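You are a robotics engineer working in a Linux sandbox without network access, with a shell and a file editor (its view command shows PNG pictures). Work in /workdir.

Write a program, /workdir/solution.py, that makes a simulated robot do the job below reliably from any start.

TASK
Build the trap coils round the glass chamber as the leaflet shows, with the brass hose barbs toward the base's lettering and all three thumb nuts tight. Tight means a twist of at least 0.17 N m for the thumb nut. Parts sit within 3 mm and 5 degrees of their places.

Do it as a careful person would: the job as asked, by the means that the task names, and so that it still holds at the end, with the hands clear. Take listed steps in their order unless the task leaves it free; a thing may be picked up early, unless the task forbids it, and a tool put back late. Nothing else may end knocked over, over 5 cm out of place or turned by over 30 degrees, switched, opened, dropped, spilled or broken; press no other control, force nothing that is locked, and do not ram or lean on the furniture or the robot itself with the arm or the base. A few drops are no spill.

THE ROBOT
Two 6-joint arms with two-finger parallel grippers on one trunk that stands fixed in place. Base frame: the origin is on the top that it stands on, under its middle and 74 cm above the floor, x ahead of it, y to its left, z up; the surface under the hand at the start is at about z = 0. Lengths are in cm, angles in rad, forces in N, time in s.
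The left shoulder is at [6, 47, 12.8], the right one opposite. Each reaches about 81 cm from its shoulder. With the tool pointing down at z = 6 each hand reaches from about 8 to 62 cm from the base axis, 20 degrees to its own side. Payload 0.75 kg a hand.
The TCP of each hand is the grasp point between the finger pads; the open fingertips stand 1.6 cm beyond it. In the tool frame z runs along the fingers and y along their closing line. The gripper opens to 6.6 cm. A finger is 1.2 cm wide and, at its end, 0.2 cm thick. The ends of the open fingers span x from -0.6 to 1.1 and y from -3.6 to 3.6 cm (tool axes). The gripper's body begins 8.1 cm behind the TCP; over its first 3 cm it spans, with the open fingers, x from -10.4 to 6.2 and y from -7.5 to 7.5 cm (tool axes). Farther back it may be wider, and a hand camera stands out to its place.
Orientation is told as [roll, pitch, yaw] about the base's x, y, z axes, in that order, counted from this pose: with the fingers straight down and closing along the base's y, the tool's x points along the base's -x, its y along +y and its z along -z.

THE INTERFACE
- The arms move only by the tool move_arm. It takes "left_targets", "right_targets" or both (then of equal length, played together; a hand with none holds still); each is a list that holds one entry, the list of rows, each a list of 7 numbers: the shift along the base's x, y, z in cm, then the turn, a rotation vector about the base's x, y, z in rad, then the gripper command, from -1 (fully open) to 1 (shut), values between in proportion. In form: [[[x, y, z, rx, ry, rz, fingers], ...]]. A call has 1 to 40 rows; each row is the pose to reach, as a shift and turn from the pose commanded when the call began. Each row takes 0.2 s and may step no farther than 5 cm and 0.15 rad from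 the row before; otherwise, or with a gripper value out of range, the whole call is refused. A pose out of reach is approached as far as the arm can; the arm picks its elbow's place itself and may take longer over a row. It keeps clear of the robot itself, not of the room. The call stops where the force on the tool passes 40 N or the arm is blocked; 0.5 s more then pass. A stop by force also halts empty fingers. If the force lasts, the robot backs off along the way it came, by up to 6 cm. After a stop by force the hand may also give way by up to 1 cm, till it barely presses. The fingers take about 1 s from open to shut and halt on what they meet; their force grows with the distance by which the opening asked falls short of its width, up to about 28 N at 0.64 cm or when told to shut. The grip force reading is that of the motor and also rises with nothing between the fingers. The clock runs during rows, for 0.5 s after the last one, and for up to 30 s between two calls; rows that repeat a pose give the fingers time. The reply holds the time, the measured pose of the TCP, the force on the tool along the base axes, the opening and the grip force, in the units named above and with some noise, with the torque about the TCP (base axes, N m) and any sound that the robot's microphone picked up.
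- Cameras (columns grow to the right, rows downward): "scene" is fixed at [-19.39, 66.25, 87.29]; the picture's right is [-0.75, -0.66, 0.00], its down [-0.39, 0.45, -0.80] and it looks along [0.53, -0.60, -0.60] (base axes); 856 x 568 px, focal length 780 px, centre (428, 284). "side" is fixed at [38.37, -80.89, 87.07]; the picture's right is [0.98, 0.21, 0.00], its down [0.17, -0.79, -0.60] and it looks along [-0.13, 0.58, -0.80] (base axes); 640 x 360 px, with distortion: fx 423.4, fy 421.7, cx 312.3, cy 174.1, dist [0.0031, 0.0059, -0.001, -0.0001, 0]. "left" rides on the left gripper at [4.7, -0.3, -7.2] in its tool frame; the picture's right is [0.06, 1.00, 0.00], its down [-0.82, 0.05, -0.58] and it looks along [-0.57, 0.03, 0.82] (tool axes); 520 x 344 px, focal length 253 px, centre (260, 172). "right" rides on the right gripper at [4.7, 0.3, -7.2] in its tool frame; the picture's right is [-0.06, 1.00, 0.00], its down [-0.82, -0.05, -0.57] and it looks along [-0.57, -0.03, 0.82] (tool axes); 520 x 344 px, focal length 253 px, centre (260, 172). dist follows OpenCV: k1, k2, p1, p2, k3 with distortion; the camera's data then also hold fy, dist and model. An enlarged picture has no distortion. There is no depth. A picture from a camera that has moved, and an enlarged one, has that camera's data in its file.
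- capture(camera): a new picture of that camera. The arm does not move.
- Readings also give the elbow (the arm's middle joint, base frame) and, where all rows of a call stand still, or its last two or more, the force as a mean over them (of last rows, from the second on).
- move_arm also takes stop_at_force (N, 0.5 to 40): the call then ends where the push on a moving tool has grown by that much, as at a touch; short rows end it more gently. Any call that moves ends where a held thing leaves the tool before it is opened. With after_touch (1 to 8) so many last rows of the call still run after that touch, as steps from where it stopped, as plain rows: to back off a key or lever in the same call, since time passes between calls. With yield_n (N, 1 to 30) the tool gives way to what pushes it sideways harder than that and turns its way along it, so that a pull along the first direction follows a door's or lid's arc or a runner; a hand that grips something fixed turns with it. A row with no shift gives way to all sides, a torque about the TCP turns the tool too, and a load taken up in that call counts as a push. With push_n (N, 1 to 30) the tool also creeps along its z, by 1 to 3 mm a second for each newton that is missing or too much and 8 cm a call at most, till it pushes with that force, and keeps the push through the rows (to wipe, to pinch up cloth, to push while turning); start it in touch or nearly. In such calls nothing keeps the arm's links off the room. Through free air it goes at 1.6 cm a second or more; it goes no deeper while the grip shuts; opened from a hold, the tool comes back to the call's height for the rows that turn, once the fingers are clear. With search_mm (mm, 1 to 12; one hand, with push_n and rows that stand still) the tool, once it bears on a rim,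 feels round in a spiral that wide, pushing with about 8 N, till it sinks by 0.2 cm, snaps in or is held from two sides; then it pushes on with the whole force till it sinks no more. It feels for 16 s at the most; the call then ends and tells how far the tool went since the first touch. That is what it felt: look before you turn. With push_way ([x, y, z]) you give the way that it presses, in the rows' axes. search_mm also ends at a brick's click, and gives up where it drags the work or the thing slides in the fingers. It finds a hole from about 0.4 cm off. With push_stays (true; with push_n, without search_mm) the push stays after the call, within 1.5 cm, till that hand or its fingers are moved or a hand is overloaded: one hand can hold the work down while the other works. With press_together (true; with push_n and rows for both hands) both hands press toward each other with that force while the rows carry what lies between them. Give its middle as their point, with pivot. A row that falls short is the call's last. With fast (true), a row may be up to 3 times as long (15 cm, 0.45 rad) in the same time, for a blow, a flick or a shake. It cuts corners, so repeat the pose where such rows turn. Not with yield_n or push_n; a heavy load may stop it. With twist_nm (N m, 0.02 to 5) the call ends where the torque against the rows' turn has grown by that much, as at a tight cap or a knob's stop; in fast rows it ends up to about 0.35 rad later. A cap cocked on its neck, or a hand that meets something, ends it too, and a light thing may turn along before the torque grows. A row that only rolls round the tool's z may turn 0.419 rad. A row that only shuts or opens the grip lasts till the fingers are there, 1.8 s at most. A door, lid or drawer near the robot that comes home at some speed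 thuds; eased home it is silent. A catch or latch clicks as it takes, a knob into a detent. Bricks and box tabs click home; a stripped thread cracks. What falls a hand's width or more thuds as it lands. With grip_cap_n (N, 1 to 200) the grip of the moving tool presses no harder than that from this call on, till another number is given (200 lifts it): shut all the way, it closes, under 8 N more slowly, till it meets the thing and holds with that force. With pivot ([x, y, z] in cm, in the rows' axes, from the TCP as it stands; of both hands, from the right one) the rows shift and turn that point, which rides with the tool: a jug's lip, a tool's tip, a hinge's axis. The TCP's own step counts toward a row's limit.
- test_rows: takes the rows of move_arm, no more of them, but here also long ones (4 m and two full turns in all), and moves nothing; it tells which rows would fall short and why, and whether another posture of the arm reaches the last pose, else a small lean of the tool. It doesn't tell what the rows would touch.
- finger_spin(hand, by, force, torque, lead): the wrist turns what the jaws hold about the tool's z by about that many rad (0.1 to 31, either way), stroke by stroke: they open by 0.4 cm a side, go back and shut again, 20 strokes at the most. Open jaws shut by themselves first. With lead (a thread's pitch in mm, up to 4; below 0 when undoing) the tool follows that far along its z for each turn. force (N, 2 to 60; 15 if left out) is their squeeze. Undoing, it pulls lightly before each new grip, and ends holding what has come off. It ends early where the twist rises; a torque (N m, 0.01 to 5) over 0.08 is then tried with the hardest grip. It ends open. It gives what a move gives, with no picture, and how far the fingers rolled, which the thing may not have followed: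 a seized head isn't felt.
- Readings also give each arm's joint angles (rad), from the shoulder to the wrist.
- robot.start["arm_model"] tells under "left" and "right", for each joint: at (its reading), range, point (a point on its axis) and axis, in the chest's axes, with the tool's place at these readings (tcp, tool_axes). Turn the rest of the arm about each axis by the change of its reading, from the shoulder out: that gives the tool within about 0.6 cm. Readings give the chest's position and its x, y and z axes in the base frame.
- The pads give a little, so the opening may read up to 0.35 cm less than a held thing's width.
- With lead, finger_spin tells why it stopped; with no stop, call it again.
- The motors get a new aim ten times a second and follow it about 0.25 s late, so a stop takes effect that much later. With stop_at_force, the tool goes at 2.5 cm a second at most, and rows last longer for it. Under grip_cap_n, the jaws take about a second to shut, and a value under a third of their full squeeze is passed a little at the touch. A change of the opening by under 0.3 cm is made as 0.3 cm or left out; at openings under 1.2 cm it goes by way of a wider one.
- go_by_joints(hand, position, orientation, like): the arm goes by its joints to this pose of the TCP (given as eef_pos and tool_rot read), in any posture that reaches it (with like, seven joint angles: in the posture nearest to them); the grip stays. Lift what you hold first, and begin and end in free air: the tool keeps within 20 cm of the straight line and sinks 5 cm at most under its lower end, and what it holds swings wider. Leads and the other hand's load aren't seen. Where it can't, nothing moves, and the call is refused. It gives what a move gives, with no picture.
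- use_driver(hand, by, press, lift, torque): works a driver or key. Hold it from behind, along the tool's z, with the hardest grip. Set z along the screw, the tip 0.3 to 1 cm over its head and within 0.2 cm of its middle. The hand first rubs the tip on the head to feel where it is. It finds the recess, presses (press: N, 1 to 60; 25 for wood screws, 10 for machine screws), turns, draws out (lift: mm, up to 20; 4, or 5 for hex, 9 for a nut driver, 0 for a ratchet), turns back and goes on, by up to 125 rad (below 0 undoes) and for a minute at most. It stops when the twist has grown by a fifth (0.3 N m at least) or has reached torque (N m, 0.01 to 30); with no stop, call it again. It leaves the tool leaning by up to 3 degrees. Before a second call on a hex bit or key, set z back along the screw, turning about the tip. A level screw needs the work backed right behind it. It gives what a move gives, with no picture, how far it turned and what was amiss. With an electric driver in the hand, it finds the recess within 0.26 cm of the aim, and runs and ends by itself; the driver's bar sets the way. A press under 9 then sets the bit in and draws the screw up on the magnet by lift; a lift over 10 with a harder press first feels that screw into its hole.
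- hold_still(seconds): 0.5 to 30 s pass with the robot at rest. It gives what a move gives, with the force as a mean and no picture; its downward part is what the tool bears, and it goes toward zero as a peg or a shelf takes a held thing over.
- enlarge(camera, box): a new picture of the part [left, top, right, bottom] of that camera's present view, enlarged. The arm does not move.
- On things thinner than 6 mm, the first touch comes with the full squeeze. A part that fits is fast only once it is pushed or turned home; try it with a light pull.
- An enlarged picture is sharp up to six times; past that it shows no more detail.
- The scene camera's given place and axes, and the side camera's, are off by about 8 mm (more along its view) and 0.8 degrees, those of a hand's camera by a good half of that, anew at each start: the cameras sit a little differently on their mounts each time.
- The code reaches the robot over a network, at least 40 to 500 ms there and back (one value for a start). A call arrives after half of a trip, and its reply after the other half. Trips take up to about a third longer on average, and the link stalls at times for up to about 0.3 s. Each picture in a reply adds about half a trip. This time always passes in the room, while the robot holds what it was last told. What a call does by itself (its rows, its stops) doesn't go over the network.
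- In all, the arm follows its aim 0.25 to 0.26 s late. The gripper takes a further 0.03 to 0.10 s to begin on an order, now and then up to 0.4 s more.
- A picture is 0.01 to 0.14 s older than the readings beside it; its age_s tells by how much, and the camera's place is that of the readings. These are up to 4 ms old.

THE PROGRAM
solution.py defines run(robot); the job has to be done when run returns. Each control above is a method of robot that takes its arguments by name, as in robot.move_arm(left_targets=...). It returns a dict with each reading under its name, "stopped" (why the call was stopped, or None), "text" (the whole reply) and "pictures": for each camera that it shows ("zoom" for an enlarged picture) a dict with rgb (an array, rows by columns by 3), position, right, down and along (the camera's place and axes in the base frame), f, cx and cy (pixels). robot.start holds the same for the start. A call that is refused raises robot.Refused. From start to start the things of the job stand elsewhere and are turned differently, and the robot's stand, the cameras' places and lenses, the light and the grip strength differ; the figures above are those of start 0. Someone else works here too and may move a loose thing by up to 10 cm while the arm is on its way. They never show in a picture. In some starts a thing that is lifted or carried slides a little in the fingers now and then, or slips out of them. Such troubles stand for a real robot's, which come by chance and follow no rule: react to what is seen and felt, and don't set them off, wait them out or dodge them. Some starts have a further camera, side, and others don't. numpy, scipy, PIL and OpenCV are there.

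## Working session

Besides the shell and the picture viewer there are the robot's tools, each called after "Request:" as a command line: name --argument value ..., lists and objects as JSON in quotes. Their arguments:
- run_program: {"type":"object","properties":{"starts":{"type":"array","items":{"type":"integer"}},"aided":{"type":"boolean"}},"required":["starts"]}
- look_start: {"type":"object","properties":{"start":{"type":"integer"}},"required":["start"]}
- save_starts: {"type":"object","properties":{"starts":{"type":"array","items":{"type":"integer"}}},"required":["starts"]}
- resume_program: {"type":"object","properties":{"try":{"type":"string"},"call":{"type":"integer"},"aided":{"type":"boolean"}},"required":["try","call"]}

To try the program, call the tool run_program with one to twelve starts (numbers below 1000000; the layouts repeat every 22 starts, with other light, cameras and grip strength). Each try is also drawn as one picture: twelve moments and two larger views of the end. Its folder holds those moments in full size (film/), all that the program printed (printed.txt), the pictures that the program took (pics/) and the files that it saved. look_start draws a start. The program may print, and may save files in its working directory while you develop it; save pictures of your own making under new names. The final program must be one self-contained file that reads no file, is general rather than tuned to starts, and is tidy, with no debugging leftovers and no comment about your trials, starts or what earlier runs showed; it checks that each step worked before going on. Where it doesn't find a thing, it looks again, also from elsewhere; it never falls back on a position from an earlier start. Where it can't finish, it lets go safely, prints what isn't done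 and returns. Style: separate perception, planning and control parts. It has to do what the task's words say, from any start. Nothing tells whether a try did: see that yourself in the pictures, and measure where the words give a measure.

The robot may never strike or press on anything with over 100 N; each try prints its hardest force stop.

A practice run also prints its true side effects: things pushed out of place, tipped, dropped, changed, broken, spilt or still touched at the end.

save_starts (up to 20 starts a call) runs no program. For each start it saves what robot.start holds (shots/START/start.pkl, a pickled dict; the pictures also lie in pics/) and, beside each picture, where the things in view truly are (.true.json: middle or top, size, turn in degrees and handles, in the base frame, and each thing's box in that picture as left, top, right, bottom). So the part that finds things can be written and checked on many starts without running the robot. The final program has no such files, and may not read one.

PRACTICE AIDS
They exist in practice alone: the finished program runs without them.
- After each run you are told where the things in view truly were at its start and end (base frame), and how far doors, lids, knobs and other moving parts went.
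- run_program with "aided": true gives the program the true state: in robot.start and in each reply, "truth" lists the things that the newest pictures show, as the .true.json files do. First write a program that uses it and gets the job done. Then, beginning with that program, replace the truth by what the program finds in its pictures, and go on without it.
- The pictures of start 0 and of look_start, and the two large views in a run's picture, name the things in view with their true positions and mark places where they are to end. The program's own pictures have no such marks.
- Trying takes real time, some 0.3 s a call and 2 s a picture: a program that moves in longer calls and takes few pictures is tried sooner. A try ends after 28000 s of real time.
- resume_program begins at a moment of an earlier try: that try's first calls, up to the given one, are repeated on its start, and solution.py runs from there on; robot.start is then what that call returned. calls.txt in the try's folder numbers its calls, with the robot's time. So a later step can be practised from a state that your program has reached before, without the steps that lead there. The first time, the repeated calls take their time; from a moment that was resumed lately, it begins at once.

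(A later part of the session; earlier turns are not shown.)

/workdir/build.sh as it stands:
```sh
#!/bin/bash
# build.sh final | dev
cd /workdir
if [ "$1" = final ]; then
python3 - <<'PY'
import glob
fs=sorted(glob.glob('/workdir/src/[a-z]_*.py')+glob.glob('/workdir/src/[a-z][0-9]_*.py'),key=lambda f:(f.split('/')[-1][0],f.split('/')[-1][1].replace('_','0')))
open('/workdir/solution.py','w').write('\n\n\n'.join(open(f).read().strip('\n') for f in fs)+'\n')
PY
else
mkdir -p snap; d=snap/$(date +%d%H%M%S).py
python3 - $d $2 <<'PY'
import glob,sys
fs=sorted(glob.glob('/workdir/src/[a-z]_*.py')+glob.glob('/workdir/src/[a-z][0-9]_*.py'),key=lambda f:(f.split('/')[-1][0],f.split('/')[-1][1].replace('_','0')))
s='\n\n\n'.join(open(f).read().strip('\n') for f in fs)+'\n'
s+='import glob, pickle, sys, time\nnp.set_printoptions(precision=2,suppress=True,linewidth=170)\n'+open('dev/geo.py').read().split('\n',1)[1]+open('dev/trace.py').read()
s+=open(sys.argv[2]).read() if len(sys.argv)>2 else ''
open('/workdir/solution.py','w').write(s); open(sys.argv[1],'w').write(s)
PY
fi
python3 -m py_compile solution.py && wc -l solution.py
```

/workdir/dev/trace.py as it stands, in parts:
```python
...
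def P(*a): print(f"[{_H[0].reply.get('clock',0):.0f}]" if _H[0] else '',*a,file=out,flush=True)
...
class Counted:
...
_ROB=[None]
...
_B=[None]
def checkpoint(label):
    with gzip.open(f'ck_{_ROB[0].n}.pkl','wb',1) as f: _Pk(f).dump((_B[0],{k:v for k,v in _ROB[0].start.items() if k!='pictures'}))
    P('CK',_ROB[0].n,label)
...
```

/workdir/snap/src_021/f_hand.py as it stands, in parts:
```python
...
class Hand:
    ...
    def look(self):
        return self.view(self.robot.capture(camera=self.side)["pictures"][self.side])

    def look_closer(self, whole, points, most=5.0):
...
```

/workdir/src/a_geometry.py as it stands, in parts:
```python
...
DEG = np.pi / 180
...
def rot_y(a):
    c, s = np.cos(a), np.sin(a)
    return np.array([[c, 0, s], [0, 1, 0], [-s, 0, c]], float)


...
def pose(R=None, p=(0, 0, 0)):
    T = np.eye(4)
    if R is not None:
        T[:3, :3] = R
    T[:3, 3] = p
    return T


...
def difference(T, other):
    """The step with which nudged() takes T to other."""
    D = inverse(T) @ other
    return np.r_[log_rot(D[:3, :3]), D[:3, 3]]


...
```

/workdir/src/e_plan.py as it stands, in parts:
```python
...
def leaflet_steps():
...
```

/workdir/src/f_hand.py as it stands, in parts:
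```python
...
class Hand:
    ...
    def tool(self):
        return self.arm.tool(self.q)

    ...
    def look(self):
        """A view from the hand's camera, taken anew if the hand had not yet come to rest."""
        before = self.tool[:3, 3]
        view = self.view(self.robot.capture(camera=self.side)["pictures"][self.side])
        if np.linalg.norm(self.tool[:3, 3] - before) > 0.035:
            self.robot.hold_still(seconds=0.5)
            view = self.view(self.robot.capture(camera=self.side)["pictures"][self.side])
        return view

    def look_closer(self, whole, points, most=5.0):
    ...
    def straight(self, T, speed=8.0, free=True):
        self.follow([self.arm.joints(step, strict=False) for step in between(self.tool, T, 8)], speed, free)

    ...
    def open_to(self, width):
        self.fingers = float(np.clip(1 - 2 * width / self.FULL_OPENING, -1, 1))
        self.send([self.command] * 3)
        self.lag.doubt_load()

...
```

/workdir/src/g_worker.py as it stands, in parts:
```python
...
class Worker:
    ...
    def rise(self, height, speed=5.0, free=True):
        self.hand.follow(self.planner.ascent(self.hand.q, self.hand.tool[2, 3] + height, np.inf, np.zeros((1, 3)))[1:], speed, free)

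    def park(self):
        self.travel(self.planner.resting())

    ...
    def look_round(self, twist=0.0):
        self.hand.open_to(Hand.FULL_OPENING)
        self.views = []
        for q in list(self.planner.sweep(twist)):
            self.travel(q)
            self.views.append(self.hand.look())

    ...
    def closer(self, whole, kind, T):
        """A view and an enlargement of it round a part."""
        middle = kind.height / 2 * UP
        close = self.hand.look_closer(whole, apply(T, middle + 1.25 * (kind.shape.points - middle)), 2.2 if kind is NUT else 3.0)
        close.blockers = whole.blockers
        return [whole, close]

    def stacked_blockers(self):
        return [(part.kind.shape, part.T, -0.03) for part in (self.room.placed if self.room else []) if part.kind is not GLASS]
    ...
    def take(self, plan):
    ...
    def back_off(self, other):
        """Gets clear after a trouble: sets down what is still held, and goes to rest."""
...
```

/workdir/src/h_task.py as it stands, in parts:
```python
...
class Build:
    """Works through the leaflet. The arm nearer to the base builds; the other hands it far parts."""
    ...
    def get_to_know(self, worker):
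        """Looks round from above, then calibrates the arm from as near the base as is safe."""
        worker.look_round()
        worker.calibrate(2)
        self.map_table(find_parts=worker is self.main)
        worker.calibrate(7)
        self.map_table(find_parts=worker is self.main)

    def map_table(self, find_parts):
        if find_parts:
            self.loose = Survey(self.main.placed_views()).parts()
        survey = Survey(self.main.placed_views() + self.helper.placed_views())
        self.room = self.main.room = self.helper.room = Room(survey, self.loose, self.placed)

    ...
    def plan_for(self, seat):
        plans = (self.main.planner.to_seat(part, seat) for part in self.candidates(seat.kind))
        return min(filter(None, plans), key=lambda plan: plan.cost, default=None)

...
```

Request:
run_program --starts '[14,15,16,17,18,19,22,23,28,30,32,35]'

```text
start 14: the program ran to its end; ended at 1483 s after 800 calls; force stops 0; side effects: none; picture: runs/022_start14/film.png
truly, at the start (base frame, cm): cooling plate middle [19.9, -2.1, 0.5], turned 15.0 degrees; magnet coil middle [42.2, -1.6, 0.9], turned 93.0 degrees; cooling plate middle [20.7, -29.6, 0.5], turned -131.0 degrees; magnet coil middle [43.6, -47.2, 0.9], turned -149.0 degrees; glass trap chamber middle [54.4, -46.7, 3.5], turned 46.0 degrees; spacer middle [18.9, -13.8, 1.8], turned -58.0 degrees; spacer middle [34.1, 8.6, 1.8], turned -124.0 degrees; spacer middle [26.9, 13.6, 1.8], turned 93.0 degrees; thumb nut middle [39.0, -35.5, 0.7], turned -148.0 degrees; thumb nut middle [22.9, -49.8, 0.7], turned 123.0 degrees; thumb nut middle [19.8, -44.7, 0.7], turned -76.0 degrees; narrow shield tube middle [45.8, 50.3, 4.5], turned -90.0 degrees; heater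 sleeve middle [35.8, 47.8, 2.9], turned -90.0 degrees; swab tube middle [31.3, -66.0, 4.9], turned -90.0 degrees; wide shield lid middle [28.8, 57.2, 0.8], turned -90.0 degrees; dropper bottle middle [38.3, -66.0, 4.5], turned -90.0 degrees
truly, at the end (base frame, cm): cooling plate middle [34.9, -18.8, 1.5], turned -90.0 degrees; magnet coil middle [34.3, -17.9, 8.3], turned 30.0 degrees; cooling plate middle [34.9, -18.7, 9.7], turned -90.0 degrees; magnet coil middle [35.7, -18.7, 2.9], turned -90.0 degrees; glass trap chamber middle [34.8, -18.8, 4.5], turned 107.0 degrees; spacer middle [40.0, -18.8, 5.6], turned -72.0 degrees; spacer middle [32.2, -14.3, 5.6], turned -140.0 degrees; spacer middle [32.2, -23.3, 5.6], turned 66.0 degrees; thumb nut middle [40.0, -18.7, 10.8], turned -153.0 degrees; thumb nut middle [32.2, -14.2, 10.8], turned 115.0 degrees; thumb nut middle [32.2, -23.3, 10.8], turned -35.0 degrees; narrow shield tube middle [45.8, 50.3, 4.5], turned -90.0 degrees; heater sleeve middle [35.8, 47.8, 2.9], turned -90.0 degrees; wide shield lid middle [28.8, 57.2, 0.8], turned -90.0 degrees; leaflet middle [62.2, 35.3, 13.3], turned -90.0 degrees; swab tube middle [31.3, -66.0, 4.9], turned -90.0 degrees
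thumb nut 1: twist 0.34 N m
thumb nut 2: twist 0.32 N m
thumb nut 3: twist 0.34 N m
The stack is built and its three nuts are tight.

start 15: the program ran to its end; ended at 1439 s after 887 calls; force stops 0; side effects: none; picture: runs/022_start15/film.png
truly, at the start (base frame, cm): cooling plate middle [17.0, -4.5, 0.5], turned -58.0 degrees; magnet coil middle [36.5, 2.9, 0.9], turned -107.0 degrees; cooling plate middle [9.4, -22.8, 0.5], turned -32.0 degrees; magnet coil middle [37.2, -38.7, 0.9], turned 169.0 degrees; glass trap chamber middle [45.4, -27.7, 3.5], turned 1.0 degrees; spacer middle [41.6, -11.0, 1.8], turned -1.0 degrees; spacer middle [19.4, 11.3, 1.8], turned -142.0 degrees; spacer middle [53.3, 1.3, 1.8], turned -144.0 degrees; thumb nut middle [50.2, -52.1, 0.7], turned -76.0 degrees; thumb nut middle [26.4, -42.1, 0.7], turned 55.0 degrees; thumb nut middle [35.2, -48.0, 0.7], turned 27.0 degrees; narrow shield tube middle [45.8, 50.3, 4.5], turned -90.0 degrees; heater sleeve middle [35.8, 47.8, 2.9], turned -90.0 degrees; swab tube middle [31.3, -66.0, 4.9], turned -90.0 degrees; wide shield lid middle [28.8, 57.3, 0.8], turned -90.0 degrees; leaflet middle [62.2, 35.3, 13.3], turned -90.0 degrees
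truly, at the end (base frame, cm): cooling plate middle [34.8, -18.8, 1.5], turned -90.0 degrees; magnet coil middle [35.8, -18.7, 2.9], turned -90.0 degrees; cooling plate middle [34.9, -18.8, 9.7], turned -90.0 degrees; magnet coil middle [35.8, -18.8, 8.3], turned -90.0 degrees; glass trap chamber middle [34.8, -18.8, 4.5], turned -180.0 degrees; spacer middle [40.1, -18.7, 5.6], turned -1.0 degrees; spacer middle [32.2, -14.3, 5.6], turned -170.0 degrees; spacer middle [32.3, -23.2, 5.6], turned -126.0 degrees; thumb nut middle [32.2, -23.2, 10.8], turned 177.0 degrees; thumb nut middle [40.0, -18.7, 10.8], turned 83.0 degrees; thumb nut middle [32.2, -14.2, 10.8], turned -21.0 degrees; narrow shield tube middle [45.8, 50.3, 4.5], turned -90.0 degrees; heater sleeve middle [35.8, 47.8, 2.9], turned -90.0 degrees; swab tube middle [31.3, -66.0, 4.9], turned -90.0 degrees; leaflet middle [62.2, 35.3, 13.3], turned -90.0 degrees; wide shield lid middle [28.8, 57.3, 0.8], turned -90.0 degrees
thumb nut 1: twist 0.25 N m
thumb nut 2: twist 0.26 N m
thumb nut 3: twist 0.26 N m
The stack is built and its three nuts are tight.

start 16: the program ran to its end; ended at 1614 s after 1009 calls; force stops 0; side effects: none; picture: runs/022_start16/film.png
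truly, at the start (base frame, cm): cooling plate middle [18.8, -4.7, 0.5], turned -12.0 degrees; magnet coil middle [40.9, -4.4, 0.9], turned 11.0 degrees; cooling plate middle [31.6, -46.4, 0.5], turned -124.0 degrees; magnet coil middle [18.2, -22.6, 0.9], turned 85.0 degrees; glass trap chamber middle [39.2, -31.7, 3.5], turned 31.0 degrees; spacer middle [58.6, 10.1, 1.8], turned 50.0 degrees; spacer middle [30.4, 10.9, 1.8], turned 149.0 degrees; spacer middle [28.2, 4.9, 1.8], turned -141.0 degrees; thumb nut middle [44.3, -31.0, 0.7], turned 169.0 degrees; thumb nut middle [31.3, -31.4, 0.7], turned 101.0 degrees; thumb nut middle [10.3, -31.8, 0.7], turned 45.0 degrees; heater sleeve middle [35.8, 47.8, 2.9], turned -90.0 degrees; narrow shield tube middle [45.8, 50.3, 4.5], turned -90.0 degrees; wide shield lid middle [28.8, 57.3, 0.8], turned -90.0 degrees; vapour cell middle [27.3, 22.8, 2.5], turned -90.0 degrees; copper solenoid middle [36.8, 21.8, 3.8], turned -90.0 degrees
truly, at the end (base frame, cm): cooling plate middle [34.9, -18.7, 1.5], turned -90.0 degrees; magnet coil middle [34.4, -17.9, 2.9], turned 30.0 degrees; cooling plate middle [34.9, -18.8, 9.7], turned -90.0 degrees; magnet coil middle [34.3, -17.9, 8.3], turned 30.0 degrees; glass trap chamber middle [34.8, -18.7, 4.5], turned 46.0 degrees; spacer middle [32.2, -23.3, 5.6], turned -86.0 degrees; spacer middle [32.2, -14.2, 5.6], turned 132.0 degrees; spacer middle [40.1, -18.7, 5.6], turned -155.0 degrees; thumb nut middle [32.2, -14.2, 10.8], turned 30.0 degrees; thumb nut middle [40.0, -18.7, 10.8], turned -162.0 degrees; thumb nut middle [32.2, -23.2, 10.8], turned 26.0 degrees; narrow shield tube middle [45.8, 50.3, 4.5], turned -90.0 degrees; swab tube middle [31.3, -66.0,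 4.9], turned -90.0 degrees; wide shield lid middle [28.8, 57.3, 0.8], turned -90.0 degrees; lens brush middle [23.8, -66.0, 5.2], turned -90.0 degrees; dropper bottle middle [38.3, -66.0, 4.5], turned -90.0 degrees
thumb nut 1: twist 0.28 N m
thumb nut 2: twist 0.31 N m
thumb nut 3: twist 0.30 N m
The stack is built and its three nuts are tight.

start 17: the program ran to its end; ended at 1547 s after 835 calls; force stops 0; side effects: none; picture: runs/022_start17/film.png
truly, at the start (base frame, cm): cooling plate middle [33.2, -4.4, 0.5], turned 5.0 degrees; magnet coil middle [15.2, -18.8, 0.9], turned 157.0 degrees; cooling plate middle [29.5, -34.6, 0.5], turned 107.0 degrees; magnet coil middle [44.7, -39.1, 0.9], turned -98.0 degrees; glass trap chamber middle [43.1, -17.1, 3.5], turned -178.0 degrees; spacer middle [19.7, -5.5, 1.8], turned 48.0 degrees; spacer middle [11.9, -4.1, 1.8], turned 162.0 degrees; spacer middle [19.6, -1.7, 1.8], turned -48.0 degrees; thumb nut middle [16.9, -37.0, 0.7], turned -118.0 degrees; thumb nut middle [37.5, -48.6, 0.7], turned 77.0 degrees; thumb nut middle [25.7, -24.1, 0.7], turned 19.0 degrees; narrow shield tube middle [45.8, 50.3, 4.5], turned -90.0 degrees; leaflet middle [62.2, 35.3, 13.3], turned -90.0 degrees; swab tube middle [31.3, -66.0, 4.9], turned -90.0 degrees; copper solenoid middle [36.8, 21.8, 3.8], turned -90.0 degrees; lens brush middle [23.8, -66.0, 5.2], turned -90.0 degrees
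truly, at the end (base frame, cm): cooling plate middle [34.8, -18.7, 9.7], turned -90.0 degrees; magnet coil middle [34.3, -19.6, 2.9], turned 150.0 degrees; cooling plate middle [34.8, -18.7, 1.5], turned -90.0 degrees; magnet coil middle [35.8, -18.8, 8.3], turned -90.0 degrees; glass trap chamber middle [34.8, -18.8, 4.5], turned 62.0 degrees; spacer middle [32.2, -14.3, 5.6], turned 19.0 degrees; spacer middle [32.2, -23.2, 5.6], turned -138.0 degrees; spacer middle [40.0, -18.7, 5.6], turned -76.0 degrees; thumb nut middle [32.2, -23.3, 10.8], turned 179.0 degrees; thumb nut middle [40.0, -18.7, 10.8], turned 27.0 degrees; thumb nut middle [32.2, -14.2, 10.8], turned -125.0 degrees; narrow shield tube middle [45.8, 50.3, 4.5], turned -90.0 degrees; swab tube middle [31.3, -66.0, 4.9], turned -90.0 degrees; leaflet middle [62.2, 35.3, 13.3], turned -90.0 degrees; lens brush middle [23.8, -66.0, 5.2], turned -90.0 degrees; dropper bottle middle [38.3, -66.0, 4.5], turned -90.0 degrees
lower cooling plate: the cooling plate is no longer where it was
thumb nut 1: twist 0.30 N m
thumb nut 2: twist 0.30 N m
thumb nut 3: twist 0.30 N m
The stack is built and its three nuts are tight.

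start 18: the program ran to its end; ended at 1645 s after 914 calls; force stops 0; side effects: none; picture: runs/022_start18/film.png
truly, at the start (base frame, cm): cooling plate middle [20.6, -6.3, 0.5], turned 170.0 degrees; magnet coil middle [45.0, 2.4, 0.9], turned -81.0 degrees; cooling plate middle [13.8, -25.7, 0.5], turned 102.0 degrees; magnet coil middle [43.1, -35.8, 0.9], turned 145.0 degrees; glass trap chamber middle [44.0, -46.2, 3.5], turned -95.0 degrees; spacer middle [30.3, 5.8, 1.8], turned -142.0 degrees; spacer middle [34.9, 8.5, 1.8], turned -12.0 degrees; spacer middle [47.0, -13.9, 1.8], turned 144.0 degrees; thumb nut middle [19.2, -37.7, 0.7], turned -4.0 degrees; thumb nut middle [51.9, -52.2, 0.7], turned 132.0 degrees; thumb nut middle [31.1, -37.0, 0.7], turned -168.0 degrees; heater sleeve middle [35.8, 47.8, 2.9], turned -90.0 degrees; narrow shield tube middle [45.8, 50.3, 4.5], turned -90.0 degrees; wide shield lid middle [28.8, 57.3, 0.8], turned -90.0 degrees; swab tube middle [31.3, -66.0, 4.9], turned -90.0 degrees; dropper bottle middle [38.3, -66.0, 4.5], turned -90.0 degrees
truly, at the end (base frame, cm): cooling plate middle [34.8, -18.7, 1.5], turned -90.0 degrees; magnet coil middle [34.3, -17.9, 8.3], turned 30.0 degrees; cooling plate middle [34.8, -18.7, 9.7], turned -90.0 degrees; magnet coil middle [34.3, -19.6, 2.9], turned 150.0 degrees; glass trap chamber middle [34.8, -18.7, 4.5], turned -35.0 degrees; spacer middle [40.0, -18.8, 5.6], turned -157.0 degrees; spacer middle [32.2, -23.3, 5.6], turned 2.0 degrees; spacer middle [32.2, -14.2, 5.6], turned 20.0 degrees; thumb nut middle [32.2, -14.2, 10.8], turned -9.0 degrees; thumb nut middle [32.2, -23.2, 10.8], turned 52.0 degrees; thumb nut middle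 [40.0, -18.7, 10.8], turned -149.0 degrees; heater sleeve middle [35.8, 47.8, 2.9], turned -90.0 degrees; narrow shield tube middle [45.8, 50.3, 4.5], turned -90.0 degrees; wide shield lid middle [28.8, 57.3, 0.8], turned -90.0 degrees; swab tube middle [31.3, -66.0, 4.9], turned -90.0 degrees; lens brush middle [23.8, -66.0, 5.2], turned -90.0 degrees
lower coil: the coil is no longer where it was
thumb nut 1: twist 0.32 N m
thumb nut 2: twist 0.34 N m
thumb nut 3: twist 0.32 N m
The stack is built and its three nuts are tight.

start 19: the program ran to its end; ended at 1352 s after 833 calls; force stops 0; side effects: none; picture: runs/022_start19/film.png
truly, at the start (base frame, cm): cooling plate middle [30.1, -0.1, 0.5], turned -91.0 degrees; magnet coil middle [45.7, -3.2, 0.9], turned -88.0 degrees; cooling plate middle [11.8, -20.5, 0.5], turned -56.0 degrees; magnet coil middle [61.1, -51.1, 0.9], turned -128.0 degrees; glass trap chamber middle [21.9, -52.5, 3.5], turned 65.0 degrees; spacer middle [32.4, -10.8, 1.8], turned -66.0 degrees; spacer middle [31.1, 13.9, 1.8], turned 136.0 degrees; spacer middle [11.5, 0.2, 1.8], turned 52.0 degrees; thumb nut middle [38.1, -33.2, 0.7], turned 178.0 degrees; thumb nut middle [31.5, -41.2, 0.7], turned -174.0 degrees; thumb nut middle [46.1, -43.2, 0.7], turned 105.0 degrees; narrow shield tube middle [45.8, 50.3, 4.5], turned -90.0 degrees; heater sleeve middle [35.8, 47.8, 2.9], turned -90.0 degrees; wide shield lid middle [28.8, 57.2, 0.8], turned -90.0 degrees; leaflet middle [62.2, 35.3, 13.3], turned -90.0 degrees; copper solenoid middle [36.8, 21.8, 3.8], turned -90.0 degrees
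truly, at the end (base frame, cm): cooling plate middle [34.8, -18.7, 9.7], turned -90.0 degrees; magnet coil middle [35.8, -18.7, 2.9], turned -90.0 degrees; cooling plate middle [34.9, -18.7, 1.5], turned -90.0 degrees; magnet coil middle [34.3, -17.8, 8.3], turned 30.0 degrees; glass trap chamber middle [34.8, -18.8, 4.5], turned -10.0 degrees; spacer middle [32.2, -14.3, 5.6], turned -66.0 degrees; spacer middle [32.2, -23.2, 5.6], turned 95.0 degrees; spacer middle [40.1, -18.7, 5.6], turned 68.0 degrees; thumb nut middle [32.2, -14.2, 10.8], turned -173.0 degrees; thumb nut middle [40.0, -18.8, 10.8], turned -150.0 degrees; thumb nut middle [32.2, -23.3, 10.8], turned -97.0 degrees; narrow shield tube middle [45.8, 50.3, 4.5], turned -90.0 degrees; heater sleeve middle [35.8, 47.8, 2.9], turned -90.0 degrees; wide shield lid middle [28.8, 57.2, 0.8], turned -90.0 degrees; leaflet middle [62.2, 35.3, 13.3], turned -90.0 degrees; swab tube middle [31.3, -66.0, 4.9], turned -90.0 degrees
thumb nut 1: twist 0.31 N m
thumb nut 2: twist 0.31 N m
thumb nut 3: twist 0.28 N m
The stack is built and its three nuts are tight.

start 22: the program ran to its end; ended at 1874 s after 992 calls; force stops 0; side effects: none; picture: runs/022_start22/film.png
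truly, at the start (base frame, cm): cooling plate middle [16.7, -11.2, 0.5], turned 150.0 degrees; magnet coil middle [38.4, -2.9, 0.9], turned 172.0 degrees; cooling plate middle [16.4, -30.9, 0.5], turned -80.0 degrees; magnet coil middle [45.2, -34.7, 0.9], turned -90.0 degrees; glass trap chamber middle [30.7, -27.0, 3.5], turned -97.0 degrees; spacer middle [41.4, 5.6, 1.8], turned 166.0 degrees; spacer middle [49.5, 6.9, 1.8], turned -164.0 degrees; spacer middle [49.6, -16.7, 1.8], turned 144.0 degrees; thumb nut middle [49.7, -48.7, 0.7], turned 9.0 degrees; thumb nut middle [36.6, -38.2, 0.7], turned 102.0 degrees; thumb nut middle [55.6, -47.1, 0.7], turned 87.0 degrees; heater sleeve middle [35.8, 47.8, 2.9], turned -90.0 degrees; narrow shield tube middle [45.8, 50.3, 4.5], turned -90.0 degrees; wide shield lid middle [28.8, 57.2, 0.8], turned -90.0 degrees; vapour cell middle [27.3, 22.8, 2.5], turned -90.0 degrees; copper solenoid middle [36.8, 21.8, 3.8], turned -90.0 degrees
truly, at the end (base frame, cm): cooling plate middle [34.8, -18.8, 9.7], turned -90.0 degrees; magnet coil middle [34.3, -19.6, 2.9], turned 150.0 degrees; cooling plate middle [34.8, -18.7, 1.5], turned -90.0 degrees; magnet coil middle [35.7, -18.8, 8.3], turned -90.0 degrees; glass trap chamber middle [34.8, -18.8, 4.5], turned -83.0 degrees; spacer middle [40.0, -18.8, 5.6], turned 158.0 degrees; spacer middle [32.2, -23.3, 5.6], turned -102.0 degrees; spacer middle [32.2, -14.3, 5.6], turned 22.0 degrees; thumb nut middle [32.2, -14.2, 10.8], turned -36.0 degrees; thumb nut middle [40.0, -18.7, 10.8], turned 128.0 degrees; thumb nut middle [32.2, -23.3, 10.8], turned 160.0 degrees; heater sleeve middle [35.8, 47.8, 2.9], turned -90.0 degrees; narrow shield tube middle [45.8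, 50.3, 4.5], turned -90.0 degrees; swab tube middle [31.3, -66.0, 4.9], turned -90.0 degrees; wide shield lid middle [28.8, 57.2, 0.8], turned -90.0 degrees; lens brush middle [23.8, -66.0, 5.2], turned -90.0 degrees
thumb nut 1: twist 0.33 N m
thumb nut 2: twist 0.29 N m
thumb nut 3: twist 0.30 N m
The stack is built and its three nuts are tight.

start 23: the program ran to its end; ended at 1347 s after 872 calls; force stops 0; side effects: none; picture: runs/022_start23/film.png
truly, at the start (base frame, cm): cooling plate middle [16.6, 1.2, 0.5], turned 29.0 degrees; magnet coil middle [33.4, 0.2, 0.9], turned 177.0 degrees; cooling plate middle [35.4, -44.2, 0.5], turned 1.0 degrees; magnet coil middle [43.4, -29.6, 0.9], turned 65.0 degrees; glass trap chamber middle [19.2, -46.4, 3.5], turned 54.0 degrees; spacer middle [30.0, -29.1, 1.8], turned 125.0 degrees; spacer middle [49.8, -14.6, 1.8], turned 139.0 degrees; spacer middle [42.0, -4.4, 1.8], turned -35.0 degrees; thumb nut middle [7.9, -25.6, 0.7], turned 117.0 degrees; thumb nut middle [50.8, -46.9, 0.7], turned -110.0 degrees; thumb nut middle [22.7, -24.8, 0.7], turned 133.0 degrees; narrow shield tube middle [45.8, 50.3, 4.5], turned -90.0 degrees; heater sleeve middle [35.8, 47.8, 2.9], turned -90.0 degrees; wide shield lid middle [28.8, 57.2, 0.8], turned -90.0 degrees; leaflet middle [62.2, 35.3, 13.3], turned -90.0 degrees; swab tube middle [31.3, -66.0, 4.9], turned -90.0 degrees
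truly, at the end (base frame, cm): cooling plate middle [34.8, -18.7, 1.5], turned -90.0 degrees; magnet coil middle [34.3, -19.6, 2.9], turned 150.0 degrees; cooling plate middle [34.8, -18.8, 9.7], turned -90.0 degrees; magnet coil middle [34.3, -19.6, 8.3], turned 150.0 degrees; glass trap chamber middle [34.8, -18.8, 4.5], turned 54.0 degrees; spacer middle [40.0, -18.8, 5.6], turned -113.0 degrees; spacer middle [32.2, -23.3, 5.6], turned 42.0 degrees; spacer middle [32.2, -14.2, 5.6], turned -51.0 degrees; thumb nut middle [40.0, -18.7, 10.8], turned 69.0 degrees; thumb nut middle [32.2, -23.3, 10.8], turned -68.0 degrees; thumb nut middle [32.2, -14.2, 10.8], turned 9.0 degrees; narrow shield tube middle [45.8, 50.3, 4.5], turned -90.0 degrees; heater sleeve middle [35.8, 47.8, 2.9], turned -90.0 degrees; wide shield lid middle [28.8, 57.2, 0.8], turned -90.0 degrees; leaflet middle [62.2, 35.3, 13.3], turned -90.0 degrees; swab tube middle [31.3, -66.0, 4.9], turned -90.0 degrees
thumb nut 1: twist 0.29 N m
thumb nut 2: twist 0.30 N m
thumb nut 3: twist 0.24 N m
The stack is built and its three nuts are tight.

start 28: the program ran to its end; ended at 1679 s after 1034 calls; force stops 0; side effects: none; picture: runs/022_start28/film.png
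truly, at the start (base frame, cm): cooling plate middle [16.5, -3.5, 0.5], turned -102.0 degrees; magnet coil middle [40.8, 0.3, 0.9], turned -8.0 degrees; cooling plate middle [15.1, -23.8, 0.5], turned -115.0 degrees; magnet coil middle [43.5, -32.9, 0.9], turned 98.0 degrees; glass trap chamber middle [27.3, -32.8, 3.5], turned 66.0 degrees; spacer middle [36.6, 9.5, 1.8], turned -67.0 degrees; spacer middle [45.9, 9.9, 1.8], turned -130.0 degrees; spacer middle [47.6, -13.4, 1.8], turned -24.0 degrees; thumb nut middle [29.0, -44.0, 0.7], turned -136.0 degrees; thumb nut middle [19.5, -48.0, 0.7], turned -34.0 degrees; thumb nut middle [56.5, -49.8, 0.7], turned 24.0 degrees; narrow shield tube middle [45.8, 50.3, 4.5], turned -90.0 degrees; heater sleeve middle [35.8, 47.8, 2.9], turned -90.0 degrees; wide shield lid middle [28.8, 57.2, 0.8], turned -90.0 degrees; leaflet middle [62.2, 35.3, 13.3], turned -90.0 degrees; copper solenoid middle [36.8, 21.8, 3.8], turned -90.0 degrees
truly, at the end (base frame, cm): cooling plate middle [34.8, -18.8, 1.5], turned -90.0 degrees; magnet coil middle [34.3, -18.0, 2.9], turned 30.0 degrees; cooling plate middle [34.8, -18.7, 9.7], turned -90.0 degrees; magnet coil middle [35.7, -18.8, 8.3], turned -90.0 degrees; glass trap chamber middle [34.8, -18.7, 4.5], turned 96.0 degrees; spacer middle [40.0, -18.8, 5.6], turned -65.0 degrees; spacer middle [32.1, -23.3, 5.6], turned -164.0 degrees; spacer middle [32.2, -14.3, 5.6], turned -127.0 degrees; thumb nut middle [40.0, -18.7, 10.8], turned -159.0 degrees; thumb nut middle [32.2, -14.2, 10.8], turned -65.0 degrees; thumb nut middle [32.2, -23.3, 10.8], turned 61.0 degrees; narrow shield tube middle [45.8, 50.3, 4.5], turned -90.0 degrees; heater sleeve middle [35.8, 47.8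, 2.9], turned -90.0 degrees; swab tube middle [31.3, -66.0, 4.9], turned -90.0 degrees; leaflet middle [62.2, 35.3, 13.3], turned -90.0 degrees; wide shield lid middle [28.8, 57.2, 0.8], turned -90.0 degrees
lower cooling plate: the cooling plate is no longer where it was
lower coil: stopped in row 6 (right hand): the held thing left the tool; the commanded pose is now the measured one
thumb nut 1: twist 0.28 N m
thumb nut 2: twist 0.31 N m
thumb nut 3: twist 0.28 N m
The stack is built and its three nuts are tight.

start 30: the program ran to its end; ended at 1582 s after 1020 calls; force stops 0; side effects: none; picture: runs/022_start30/film.png
truly, at the start (base frame, cm): cooling plate middle [19.1, -8.1, 0.5], turned -67.0 degrees; magnet coil middle [42.0, -1.7, 0.9], turned 135.0 degrees; cooling plate middle [23.3, -32.7, 0.5], turned 7.0 degrees; magnet coil middle [45.4, -33.3, 0.9], turned -86.0 degrees; glass trap chamber middle [61.3, -46.2, 3.5], turned 136.0 degrees; spacer middle [24.8, 7.1, 1.8], turned 73.0 degrees; spacer middle [28.4, 7.4, 1.8], turned 14.0 degrees; spacer middle [48.6, 11.8, 1.8], turned -157.0 degrees; thumb nut middle [34.3, -48.4, 0.7], turned 30.0 degrees; thumb nut middle [45.6, -44.1, 0.7], turned -65.0 degrees; thumb nut middle [45.4, -13.3, 0.7], turned -105.0 degrees; heater sleeve middle [35.8, 47.8, 2.9], turned -90.0 degrees; narrow shield tube middle [45.8, 50.3, 4.5], turned -90.0 degrees; wide shield lid middle [28.8, 57.3, 0.8], turned -90.0 degrees; swab tube middle [31.3, -66.0, 4.9], turned -90.0 degrees; dropper bottle middle [38.3, -66.0, 4.5], turned -90.0 degrees
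truly, at the end (base frame, cm): cooling plate middle [34.8, -18.8, 1.5], turned -90.0 degrees; magnet coil middle [34.3, -19.5, 2.9], turned 150.0 degrees; cooling plate middle [34.8, -18.8, 9.7], turned -90.0 degrees; magnet coil middle [35.7, -18.8, 8.3], turned -90.0 degrees; glass trap chamber middle [34.8, -18.7, 4.5], turned -75.0 degrees; spacer middle [40.1, -18.7, 5.6], turned 67.0 degrees; spacer middle [32.2, -14.2, 5.6], turned 0.0 degrees; spacer middle [32.2, -23.2, 5.6], turned -157.0 degrees; thumb nut middle [32.2, -14.2, 10.8], turned -2.0 degrees; thumb nut middle [40.0, -18.7, 10.8], turned -5.0 degrees; thumb nut middle [32.2, -23.2, 10.8], turned -166.0 degrees; heater sleeve middle [35.8, 47.8, 2.9], turned -90.0 degrees; narrow shield tube middle [45.8, 50.3, 4.5], turned -90.0 degrees; swab tube middle [31.3, -66.0, 4.9], turned -90.0 degrees; wide shield lid middle [28.8, 57.3, 0.8], turned -90.0 degrees; lens brush middle [23.8, -66.0, 5.2], turned -90.0 degrees
thumb nut 1: twist 0.27 N m
thumb nut 2: twist 0.25 N m
thumb nut 3: twist 0.28 N m
The stack is built and its three nuts are tight.

start 32: the program ran to its end; ended at 2187 s after 1254 calls; force stops 0; side effects: none; picture: runs/022_start32/film.png
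truly, at the start (base frame, cm): cooling plate middle [22.9, 2.0, 0.5], turned -104.0 degrees; magnet coil middle [40.0, -4.3, 0.9], turned 79.0 degrees; cooling plate middle [17.5, -23.1, 0.5], turned -107.0 degrees; magnet coil middle [40.3, -31.0, 0.9], turned 9.0 degrees; glass trap chamber middle [46.5, -20.3, 3.5], turned -100.0 degrees; spacer middle [57.6, 7.4, 1.8], turned -53.0 degrees; spacer middle [44.1, 9.2, 1.8], turned -106.0 degrees; spacer middle [35.6, 6.3, 1.8], turned 106.0 degrees; thumb nut middle [40.8, -48.7, 0.7], turned -107.0 degrees; thumb nut middle [35.5, -45.1, 0.7], turned 23.0 degrees; thumb nut middle [47.2, -41.9, 0.7], turned -129.0 degrees; narrow shield tube middle [45.8, 50.3, 4.5], turned -90.0 degrees; heater sleeve middle [35.8, 47.8, 2.9], turned -90.0 degrees; wide shield lid middle [28.8, 57.2, 0.8], turned -90.0 degrees; leaflet middle [62.2, 35.3, 13.3], turned -90.0 degrees; copper solenoid middle [36.8, 21.8, 3.8], turned -90.0 degrees
truly, at the end (base frame, cm): cooling plate middle [34.9, -18.7, 9.7], turned -90.0 degrees; magnet coil middle [34.3, -19.6, 2.9], turned 150.0 degrees; cooling plate middle [34.9, -18.8, 1.5], turned -90.0 degrees; magnet coil middle [34.3, -19.6, 8.3], turned 150.0 degrees; glass trap chamber middle [34.8, -18.8, 4.5], turned 80.0 degrees; spacer middle [32.1, -23.2, 5.6], turned 65.0 degrees; spacer middle [32.2, -14.3, 5.6], turned -102.0 degrees; spacer middle [40.0, -18.8, 5.6], turned 90.0 degrees; thumb nut middle [32.2, -23.2, 10.8], turned -60.0 degrees; thumb nut middle [40.0, -18.7, 10.8], turned 73.0 degrees; thumb nut middle [32.2, -14.2, 10.8], turned 49.0 degrees; heater sleeve middle [35.8, 47.8, 2.9], turned -90.0 degrees; narrow shield tube middle [45.8, 50.3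, 4.5], turned -90.0 degrees; wide shield lid middle [28.8, 57.2, 0.8], turned -90.0 degrees; swab tube middle [31.3, -66.0, 4.9], turned -90.0 degrees; lens brush middle [23.8, -66.0, 5.2], turned -90.0 degrees
thumb nut 2: stopped in row 5 (right hand): the held thing left the tool; the commanded pose is now the measured one
thumb nut 2: the thumb nut is no longer where it was
thumb nut 3: the thumb nut has not come to rest in its place
thumb nut 3: no thumb nut is to be seen on the table
thumb nut 3: no thumb nut is to be seen on the table
thumb nut 3: no thumb nut is to be seen on the table
thumb nut 3: no thumb nut is to be seen on the table
thumb nut 3: no thumb nut is to be seen on the table
thumb nut 3: no thumb nut is to be seen on the table
Stopping: the thumb nut 3 could not be placed
Not done: place the thumb nut 3; tighten thumb nut 1; tighten thumb nut 2; tighten thumb nut 3

start 35: the program ran to its end; ended at 1736 s after 857 calls; force stops 0; side effects: none; picture: runs/022_start35/film.png
truly, at the start (base frame, cm): cooling plate middle [24.4, -5.6, 0.5], turned -128.0 degrees; magnet coil middle [44.0, 6.4, 0.9], turned -93.0 degrees; cooling plate middle [22.2, -53.5, 0.5], turned 104.0 degrees; magnet coil middle [43.7, -35.7, 0.9], turned -81.0 degrees; glass trap chamber middle [33.4, -29.7, 3.5], turned -121.0 degrees; spacer middle [35.4, 3.7, 1.8], turned -89.0 degrees; spacer middle [14.9, 6.1, 1.8], turned 81.0 degrees; spacer middle [18.3, -18.8, 1.8], turned 168.0 degrees; thumb nut middle [34.0, -35.5, 0.7], turned 152.0 degrees; thumb nut middle [22.6, -43.7, 0.7], turned -13.0 degrees; thumb nut middle [23.9, -31.9, 0.7], turned 155.0 degrees; narrow shield tube middle [45.8, 50.3, 4.5], turned -90.0 degrees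; heater sleeve middle [35.8, 47.8, 2.9], turned -90.0 degrees; wide shield lid middle [28.8, 57.3, 0.8], turned -90.0 degrees; swab tube middle [31.3, -66.0, 4.9], turned -90.0 degrees; leaflet middle [62.2, 35.3, 13.3], turned -90.0 degrees
truly, at the end (base frame, cm): cooling plate middle [34.8, -18.7, 1.5], turned -90.0 degrees; magnet coil middle [34.3, -19.5, 8.3], turned 150.0 degrees; cooling plate middle [34.9, -18.8, 9.7], turned -90.0 degrees; magnet coil middle [35.8, -18.8, 2.9], turned -90.0 degrees; glass trap chamber middle [34.8, -18.7, 4.5], turned -106.0 degrees; spacer middle [32.3, -23.3, 5.6], turned -108.0 degrees; spacer middle [40.0, -18.7, 5.6], turned 73.0 degrees; spacer middle [32.2, -14.2, 5.6], turned 158.0 degrees; thumb nut middle [40.0, -18.7, 10.8], turned -170.0 degrees; thumb nut middle [32.2, -23.2, 10.8], turned -15.0 degrees; thumb nut middle [32.2, -14.2, 10.8], turned 121.0 degrees; narrow shield tube middle [45.8, 50.3, 4.5], turned -90.0 degrees; heater sleeve middle [35.8, 47.8, 2.9], turned -90.0 degrees; wide shield lid middle [28.8, 57.3, 0.8], turned -90.0 degrees; leaflet middle [62.2, 35.3, 13.3], turned -90.0 degrees; swab tube middle [31.3, -66.0, 4.9], turned -90.0 degrees
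thumb nut 1: twist 0.29 N m
thumb nut 2: twist 0.29 N m
thumb nut 3: twist 0.31 N m
The stack is built and its three nuts are tight.
```

```bash
cd /workdir; sed -n '/CK.*thumb nut 2/,$p' runs/022_start32/out.txt | cut -c1-170 | grep -v "sight" | head -90; grep -c relook runs/022_*/out.txt | tr '\n' ' '
```

```text
[1104] CK 660 thumb nut 2
[1104] TAKE right thumb nut [  6.04 -29.92] cost 0.10 lean 0 part in tool [0.2 0.  1.9] q [ -4.  23. 107.   0.  50. -93.] end [-2.6  4.5 10.7]
[1112]   locate 0.83 188 [  6.02 -29.93   0.02] moved [-0.02 -0.01] 0.0 d67
[1117]   locate 0.88 188 [  6.03 -29.93   0.02] moved [ 0.01 -0.01] -0.0 d68
[1127]   relook 83
[1127]   held 0.92 130 [ 0.36 -1.21 -0.02] [ 0.06 -0.03  0.  ] at [  6.08 -29.88   4.09] tilt 1.2 w 2.35 d69
[1127] ENTER right
[1132]   STOP stopped in row 5 (right hand): the held thing left the tool; the commanded pose is now the [  6.1  -29.61  12.32] [2.6, 0.5, 1.2]
[1132] PRINT thumb nut 2: stopped in row 5 (right hand): the held thing left the tool; the commanded pose is now the measured one
[1132] BACK_OFF left
[1132] BACK_OFF right
[1146]   relook 84
[1146]   stacked 0.18 189 [-0.02  0.05  0.58] z 10.78 tilt 0.4 d70
[1146] LOOK_ROUND right
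[1164]   relook 85
[1172]   relook 86
[1198]   relook 87
[1203]   relook 88
[1216] MAP thu0.95[  1. -33.] thu0.86[ 12. -23.]
[1216] TAKE right thumb nut [ 12.42 -23.17] cost 0.11 lean 0 part in tool [0.2 0.  1.9] q [  5.  32.  92.   0.  56. 141.] end [-2.6  4.5 10.7]
[1230]   locate 0.84 188 [ 12.41 -23.18   0.05] moved [-0.01 -0.01] -0.0 d71
[1236]   locate 0.07 184 [ 12.18 -22.15   0.  ] moved [-0.23  1.04] -0.0 d72
[1236] PRINT thumb nut 2: the thumb nut is no longer where it was
[1236] BACK_OFF left
[1236] BACK_OFF right
[1252]   stacked 0.18 188 [-0.    0.04  0.65] z 10.85 tilt 0.5 d73
[1252] LOOK_ROUND right
[1258]   relook 89
[1266]   relook 90
[1271]   relook 91
[1279]   relook 92
[1285]   relook 93
[1292]   relook 94
[1297]   relook 95
[1301]   relook 96
[1312]   relook 97
[1321]   relook 98
[1330]   relook 99
[1330] MAP thu0.86[  1. -33.] thu0.83[ 13. -14.]
[1330] TAKE right thumb nut [ 13.39 -14.15] cost 0.71 lean 20 part in tool [-0.14  0.    1.94] q [  21.   28.  102.  -13.   32. -148.] end [-2.6  4.5 10.7]
[1351]   relook 100
[1351]   locate 0.72 175 [ 13.41 -14.17   0.07] moved [ 0.02 -0.02] -0.0 d74
[1356]   relook 101
[1356]   locate 0.73 174 [ 13.4  -14.18   0.1 ] moved [-0.01 -0.01] -0.0 d75
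[1367]   relook 102
[1367]   held 0.92 149 [-0.13  0.46  0.69] [-0.08 -0.09 -0.04] at [ 13.44 -14.17   3.83] tilt 0.5 w 2.38 d76
[1367] ENTER right
[1379]   relook 103
[1379]   held 0.95 150 [-0.78 -0.03  0.02] [ 0.01 -0.01  0.02] at [-2.57  4.38 13.45] tilt 0.9 w 2.38 d77
[1389]   push miss [-0.21  0.53 -0.13] [0.02 0.02 0.11] F [-0.3, -1.3, -1.2]
[1389]   held 0.93 148 [ 0.79 -0.1  -0.02] [ 0.01  0.01 -0.  ] at [-2.65  4.51 10.96] tilt 0.8 w 2.38 d78
[1392]   slide miss [-0.25  0.12 -0.28] [-0.03  0.05 -0.12] F [-3.0, -3.0, -0.6]
[1396]   relook 104
[1396]   stacked 0.94 176 [-0.03 -0.    0.57] z 10.77 tilt 0.4 d79
[1396] RUN_DOWN right
[1409]   relook 105
[1409]   stacked 0.88 188 [-0.08 -0.06  0.03] z 10.73 tilt 1.2 d80
[1429]   stacked 0.83 186 [-0.06 -0.01 -0.08] z 10.65 tilt 2.3 d81
[1447]   relook 106
[1447]   stacked 0.85 186 [-0.08 -0.03 -0.09] z 10.56 tilt 1.9 d82
[1469]   relook 107
[1469]   stacked 0.84 189 [-0.01 -0.05 -0.09] z 10.47 tilt 1.9 d83
[1487]   stacked 0.86 186 [-0.08 -0.02 -0.12] z 10.35 tilt 2.3 d84
[1513]   relook 108
[1513]   stacked 0.84 182 [-0.05 -0.02 -0.06] z 10.30 tilt 2.0 d85
[1540]   relook 109
[1540]   stacked 0.81 184 [-0.02 -0.03 -0.08] z 10.21 tilt 2.2 d86
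[1562]   STOP stopped in row 33 (right hand): the torque grew by the amount asked; the commanded pose is [-2.61  4.55 12.11] [-0.4, 0.4, 1.7]
[1566] CK 894 thumb nut 3
[1566] TAKE right thumb nut [  0.72 -33.3 ] cost 0.84 lean 20 part in tool [-0.14  0.    1.94] q [  3.  16. 120. -27.  48. -68.] end [-2.6 -4.5 10.7]
[1575]   relook 110
[1575]   locate 0.78 174 [  0.72 -33.41  -0.15] moved [-0.   -0.12] -0.0 d87
[1580]   relook 111
[1580]   locate 0.76 174 [  0.74 -33.4   -0.3 ] moved [0.02 0.01] -0.0 d88
[1594]   relook 112
[1594]   held 0.88 144 [0.35 0.31 0.01] [-0.03 -0.02 -0.38] at [  0.85 -33.38   3.62] tilt 0.2 w 2.35 d89
[1594] ENTER right
[1602]   relook 113
[1602]   held 0.83 144 [-2.05  0.27  0.  ] [ 0.   -0.03 -0.06] at [-2.6  -4.62 13.2 ] tilt 2.0 w 2.35 d90
[1611]   push miss [-0.71  0.46  0.04] [-0.07 -0.07 -0.21] F [2.7, 1.3, 4.0]
[1611]   relook 114
[1611]   held 0.82 147 [-0.37  0.55  0.21] [-0.01 -0.01  0.03] at [-2.52 -4.43 11.28] tilt 0.4 w 2.35 d91
[1616]   slide miss [ 0.05  0.12 -0.08] [ 0.07  0.04 -0.04] F [-2.3, -3.0, -3.5]
[1620]   relook 115
[1620]   stacked 0.83 178 [ 0.02  0.07 -0.42] z 9.78 tilt 0.5 d92
[1620] PRINT thumb nut 3: the thumb nut has not come to rest in its place
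[1620] BACK_OFF left
[1620] BACK_OFF right
[1634]   relook 116
[1634]   stacked 0.81 177 [-0.02  0.06 -0.31] z 9.89 tilt 0.5 d93
runs/022_start14/out.txt:61 runs/022_start15/out.txt:94 runs/022_start16/out.txt:134 runs/022_start17/out.txt:82 runs/022_start18/out.txt:104 runs/022_start19/out.txt:79 runs/022_start22/out.txt:134 runs/022_start23/out.txt:106 runs/022_start28/out.txt:134 runs/022_start30/out.txt:130 runs/022_start32/out.txt:172 runs/022_start35/out.txt:101 
```

```bash
cd /workdir && cd runs/022_start32 && python3 ../../mont.py /tmp/m.jpg 3 1 d068_loc.jpg d087_loc.jpg d088_loc.jpg d089_held.jpg d092_stk.jpg d093_stk.jpg; cd ..; grep -B3 -A12 "left the tool" 022_start28/out.txt | grep -v relook| cut -c1-150 | head -14; cat ../mont.py
```

```text
[369]   held 0.73 217 [-0.26  0.07 -1.08] [0.01 0.03 0.07] at [ 5.63 17.74  2.69] tilt 1.3 w 1.85 d12
[369] ENTER right
[374]   STOP stopped in row 6 (right hand): the held thing left the tool; the commanded pose is now the [ 4.15 20.71 13.18] [3.9, 5.0, 2.4]
[374] PRINT lower coil: stopped in row 6 (right hand): the held thing left the tool; the commanded pose is now the measured one
[374] BACK_OFF left
[374] BACK_OFF right
[382]   travel short [-0.53 -1.33  0.3 ] [ 0.06 -0.06 -1.27] clock: 381.9 left_eef_pos: [39.59, 47.11, 31.57] left_tool_rot: [0.002, 0.019, -0.002] le
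[388]   stacked 0.29 346 [ 0.03 -0.02 -0.07] z 1.93 tilt 2.6 d13
[388] LOOK_ROUND right
import sys, cv2, numpy as np
# usage: mont.py out cols scale files...
out, cols, sc = sys.argv[1], int(sys.argv[2]), float(sys.argv[3])
ims=[]
for f in sys.argv[4:]:
    im=cv2.imread(f); im=cv2.resize(im,None,fx=sc,fy=sc,interpolation=cv2.INTER_AREA if sc<1 else cv2.INTER_CUBIC)
    cv2.putText(im,f.split('/')[-1][:-4],(4,14),0,0.5,(0,0,255),1); ims.append(im)
H=max(i.shape[0] for i in ims); W=max(i.shape[1] for i in ims)
rows=-(-len(ims)//cols); M=np.zeros((rows*H,cols*W,3),np.uint8)
for k,im in enumerate(ims): M[k//cols*H:k//cols*H+im.shape[0],k%cols*W:k%cols*W+im.shape[1]]=im
cv2.imwrite(out,M)
```

View /tmp/m.jpg

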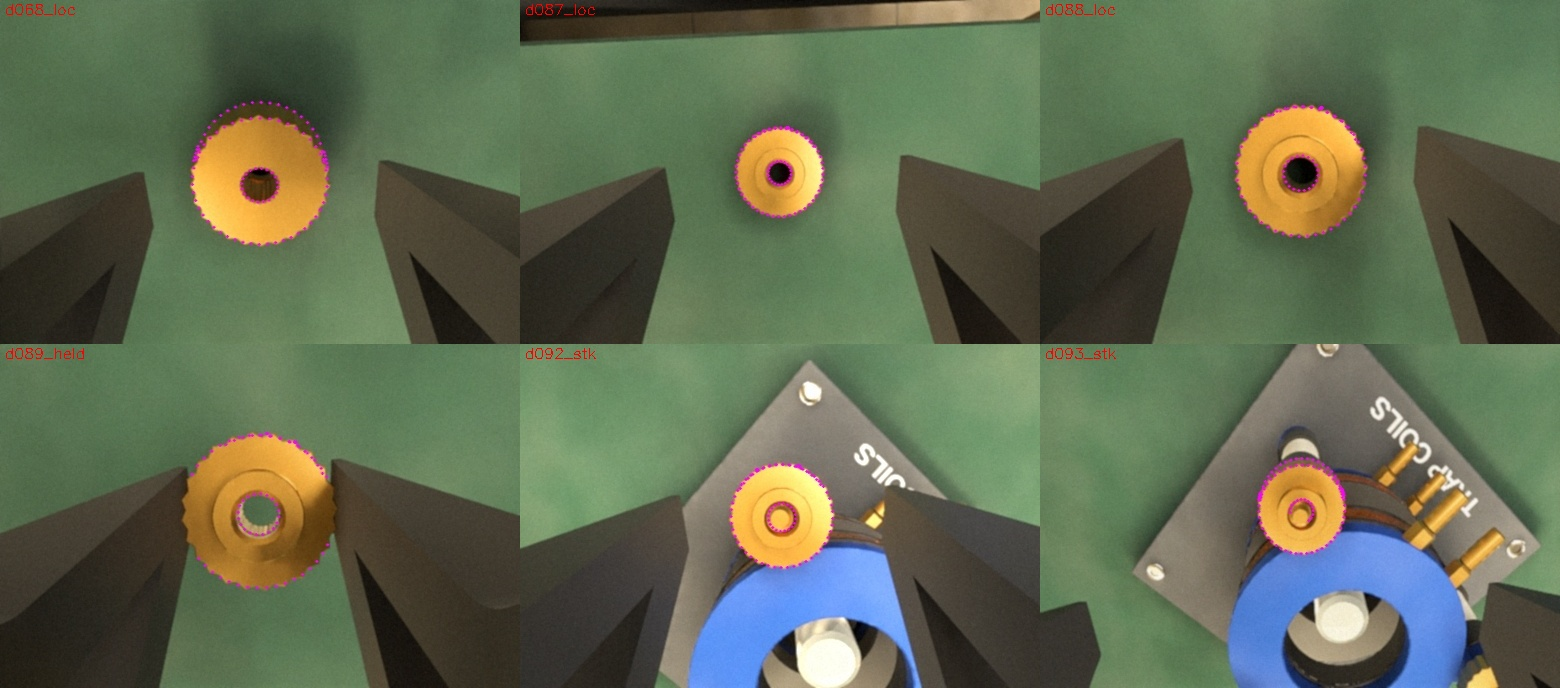

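```bash
cd /workdir && python3 - <<'PY'
def sub(f,a,b):
    s=open(f).read(); assert s.count(a)==1,(f,a,s.count(a)); open(f,'w').write(s.replace(a,b))
sub('src/f_hand.py','''        """A view from the hand's camera, taken anew if the hand had not yet come to rest."""
        before = self.tool[:3, 3]
        view = self.view(self.robot.capture(camera=self.side)["pictures"][self.side])
        if np.linalg.norm(self.tool[:3, 3] - before) > 0.035:
            self.robot.hold_still(seconds=0.5)
            view = self.view(self.robot.capture(camera=self.side)["pictures"][self.side])
        return view
''','''        return self.view(self.robot.capture(camera=self.side)["pictures"][self.side])
''')
sub('src/g_worker.py','''        """A view and an enlargement of it round a part."""''','''        """An enlargement round a part, and with it the whole view unless the hand has crept on since."""''')
sub('src/g_worker.py','''        return [whole, close]

''','''        return [whole, close] if np.linalg.norm(difference(whole.camera, close.camera)[3:]) < 0.025 else [close]

''')
s=open('dev/trace.py').read(); open('dev/trace.py','w').write(s[:s.index('_nh=[0]')])
PY
cat > dev/exp_drop.py <<'PY'
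def truth(w,tag):
    r=w.hand.robot.capture(camera='scene'); P('TRUTH',tag,[(t['name'][:6],t['centre'],t['yaw'],t['tilt']) for t in r.get('truth',[]) if t['name'] in('spacer','thumb nut','glass trap chamber','cooling plate','magnet coil')])
    return r.get('truth')
def run(robot):
    _ROB[0]=Counted(robot); steps=leaflet_steps(); b=_B[0]=Build(_ROB[0],steps); w=b.main; b.get_to_know(w)
    for k,(seat,tilt,h) in enumerate(((steps[3],0,7),(steps[3],15,1),(steps[8],0,7),(steps[8],25,5),(steps[2],0,7))):
        plan=b.plan_for(seat)
        if plan is None: continue
        try:
            w.take(plan); w.rise(h)
            if tilt: w.hand.straight(w.hand.tool@pose(rot_y(tilt*DEG)))
            w.hand.open_to(5); P(w.hand.reply['text'][-200:]); w.part=None; w.park()
        except Trouble as e: P('trouble',e); w.back_off(w.planner)
    T=truth(w,'end'); t0=w.hand.reply['clock']; w.look_round(); b.map_table(True)
    pickle.dump((T,t0,w.hand.reply['clock']),open('drop.pkl','wb')); w.park(); checkpoint('dropped')
PY
./build.sh dev dev/exp_drop.py
```

```text
2032 solution.py
```

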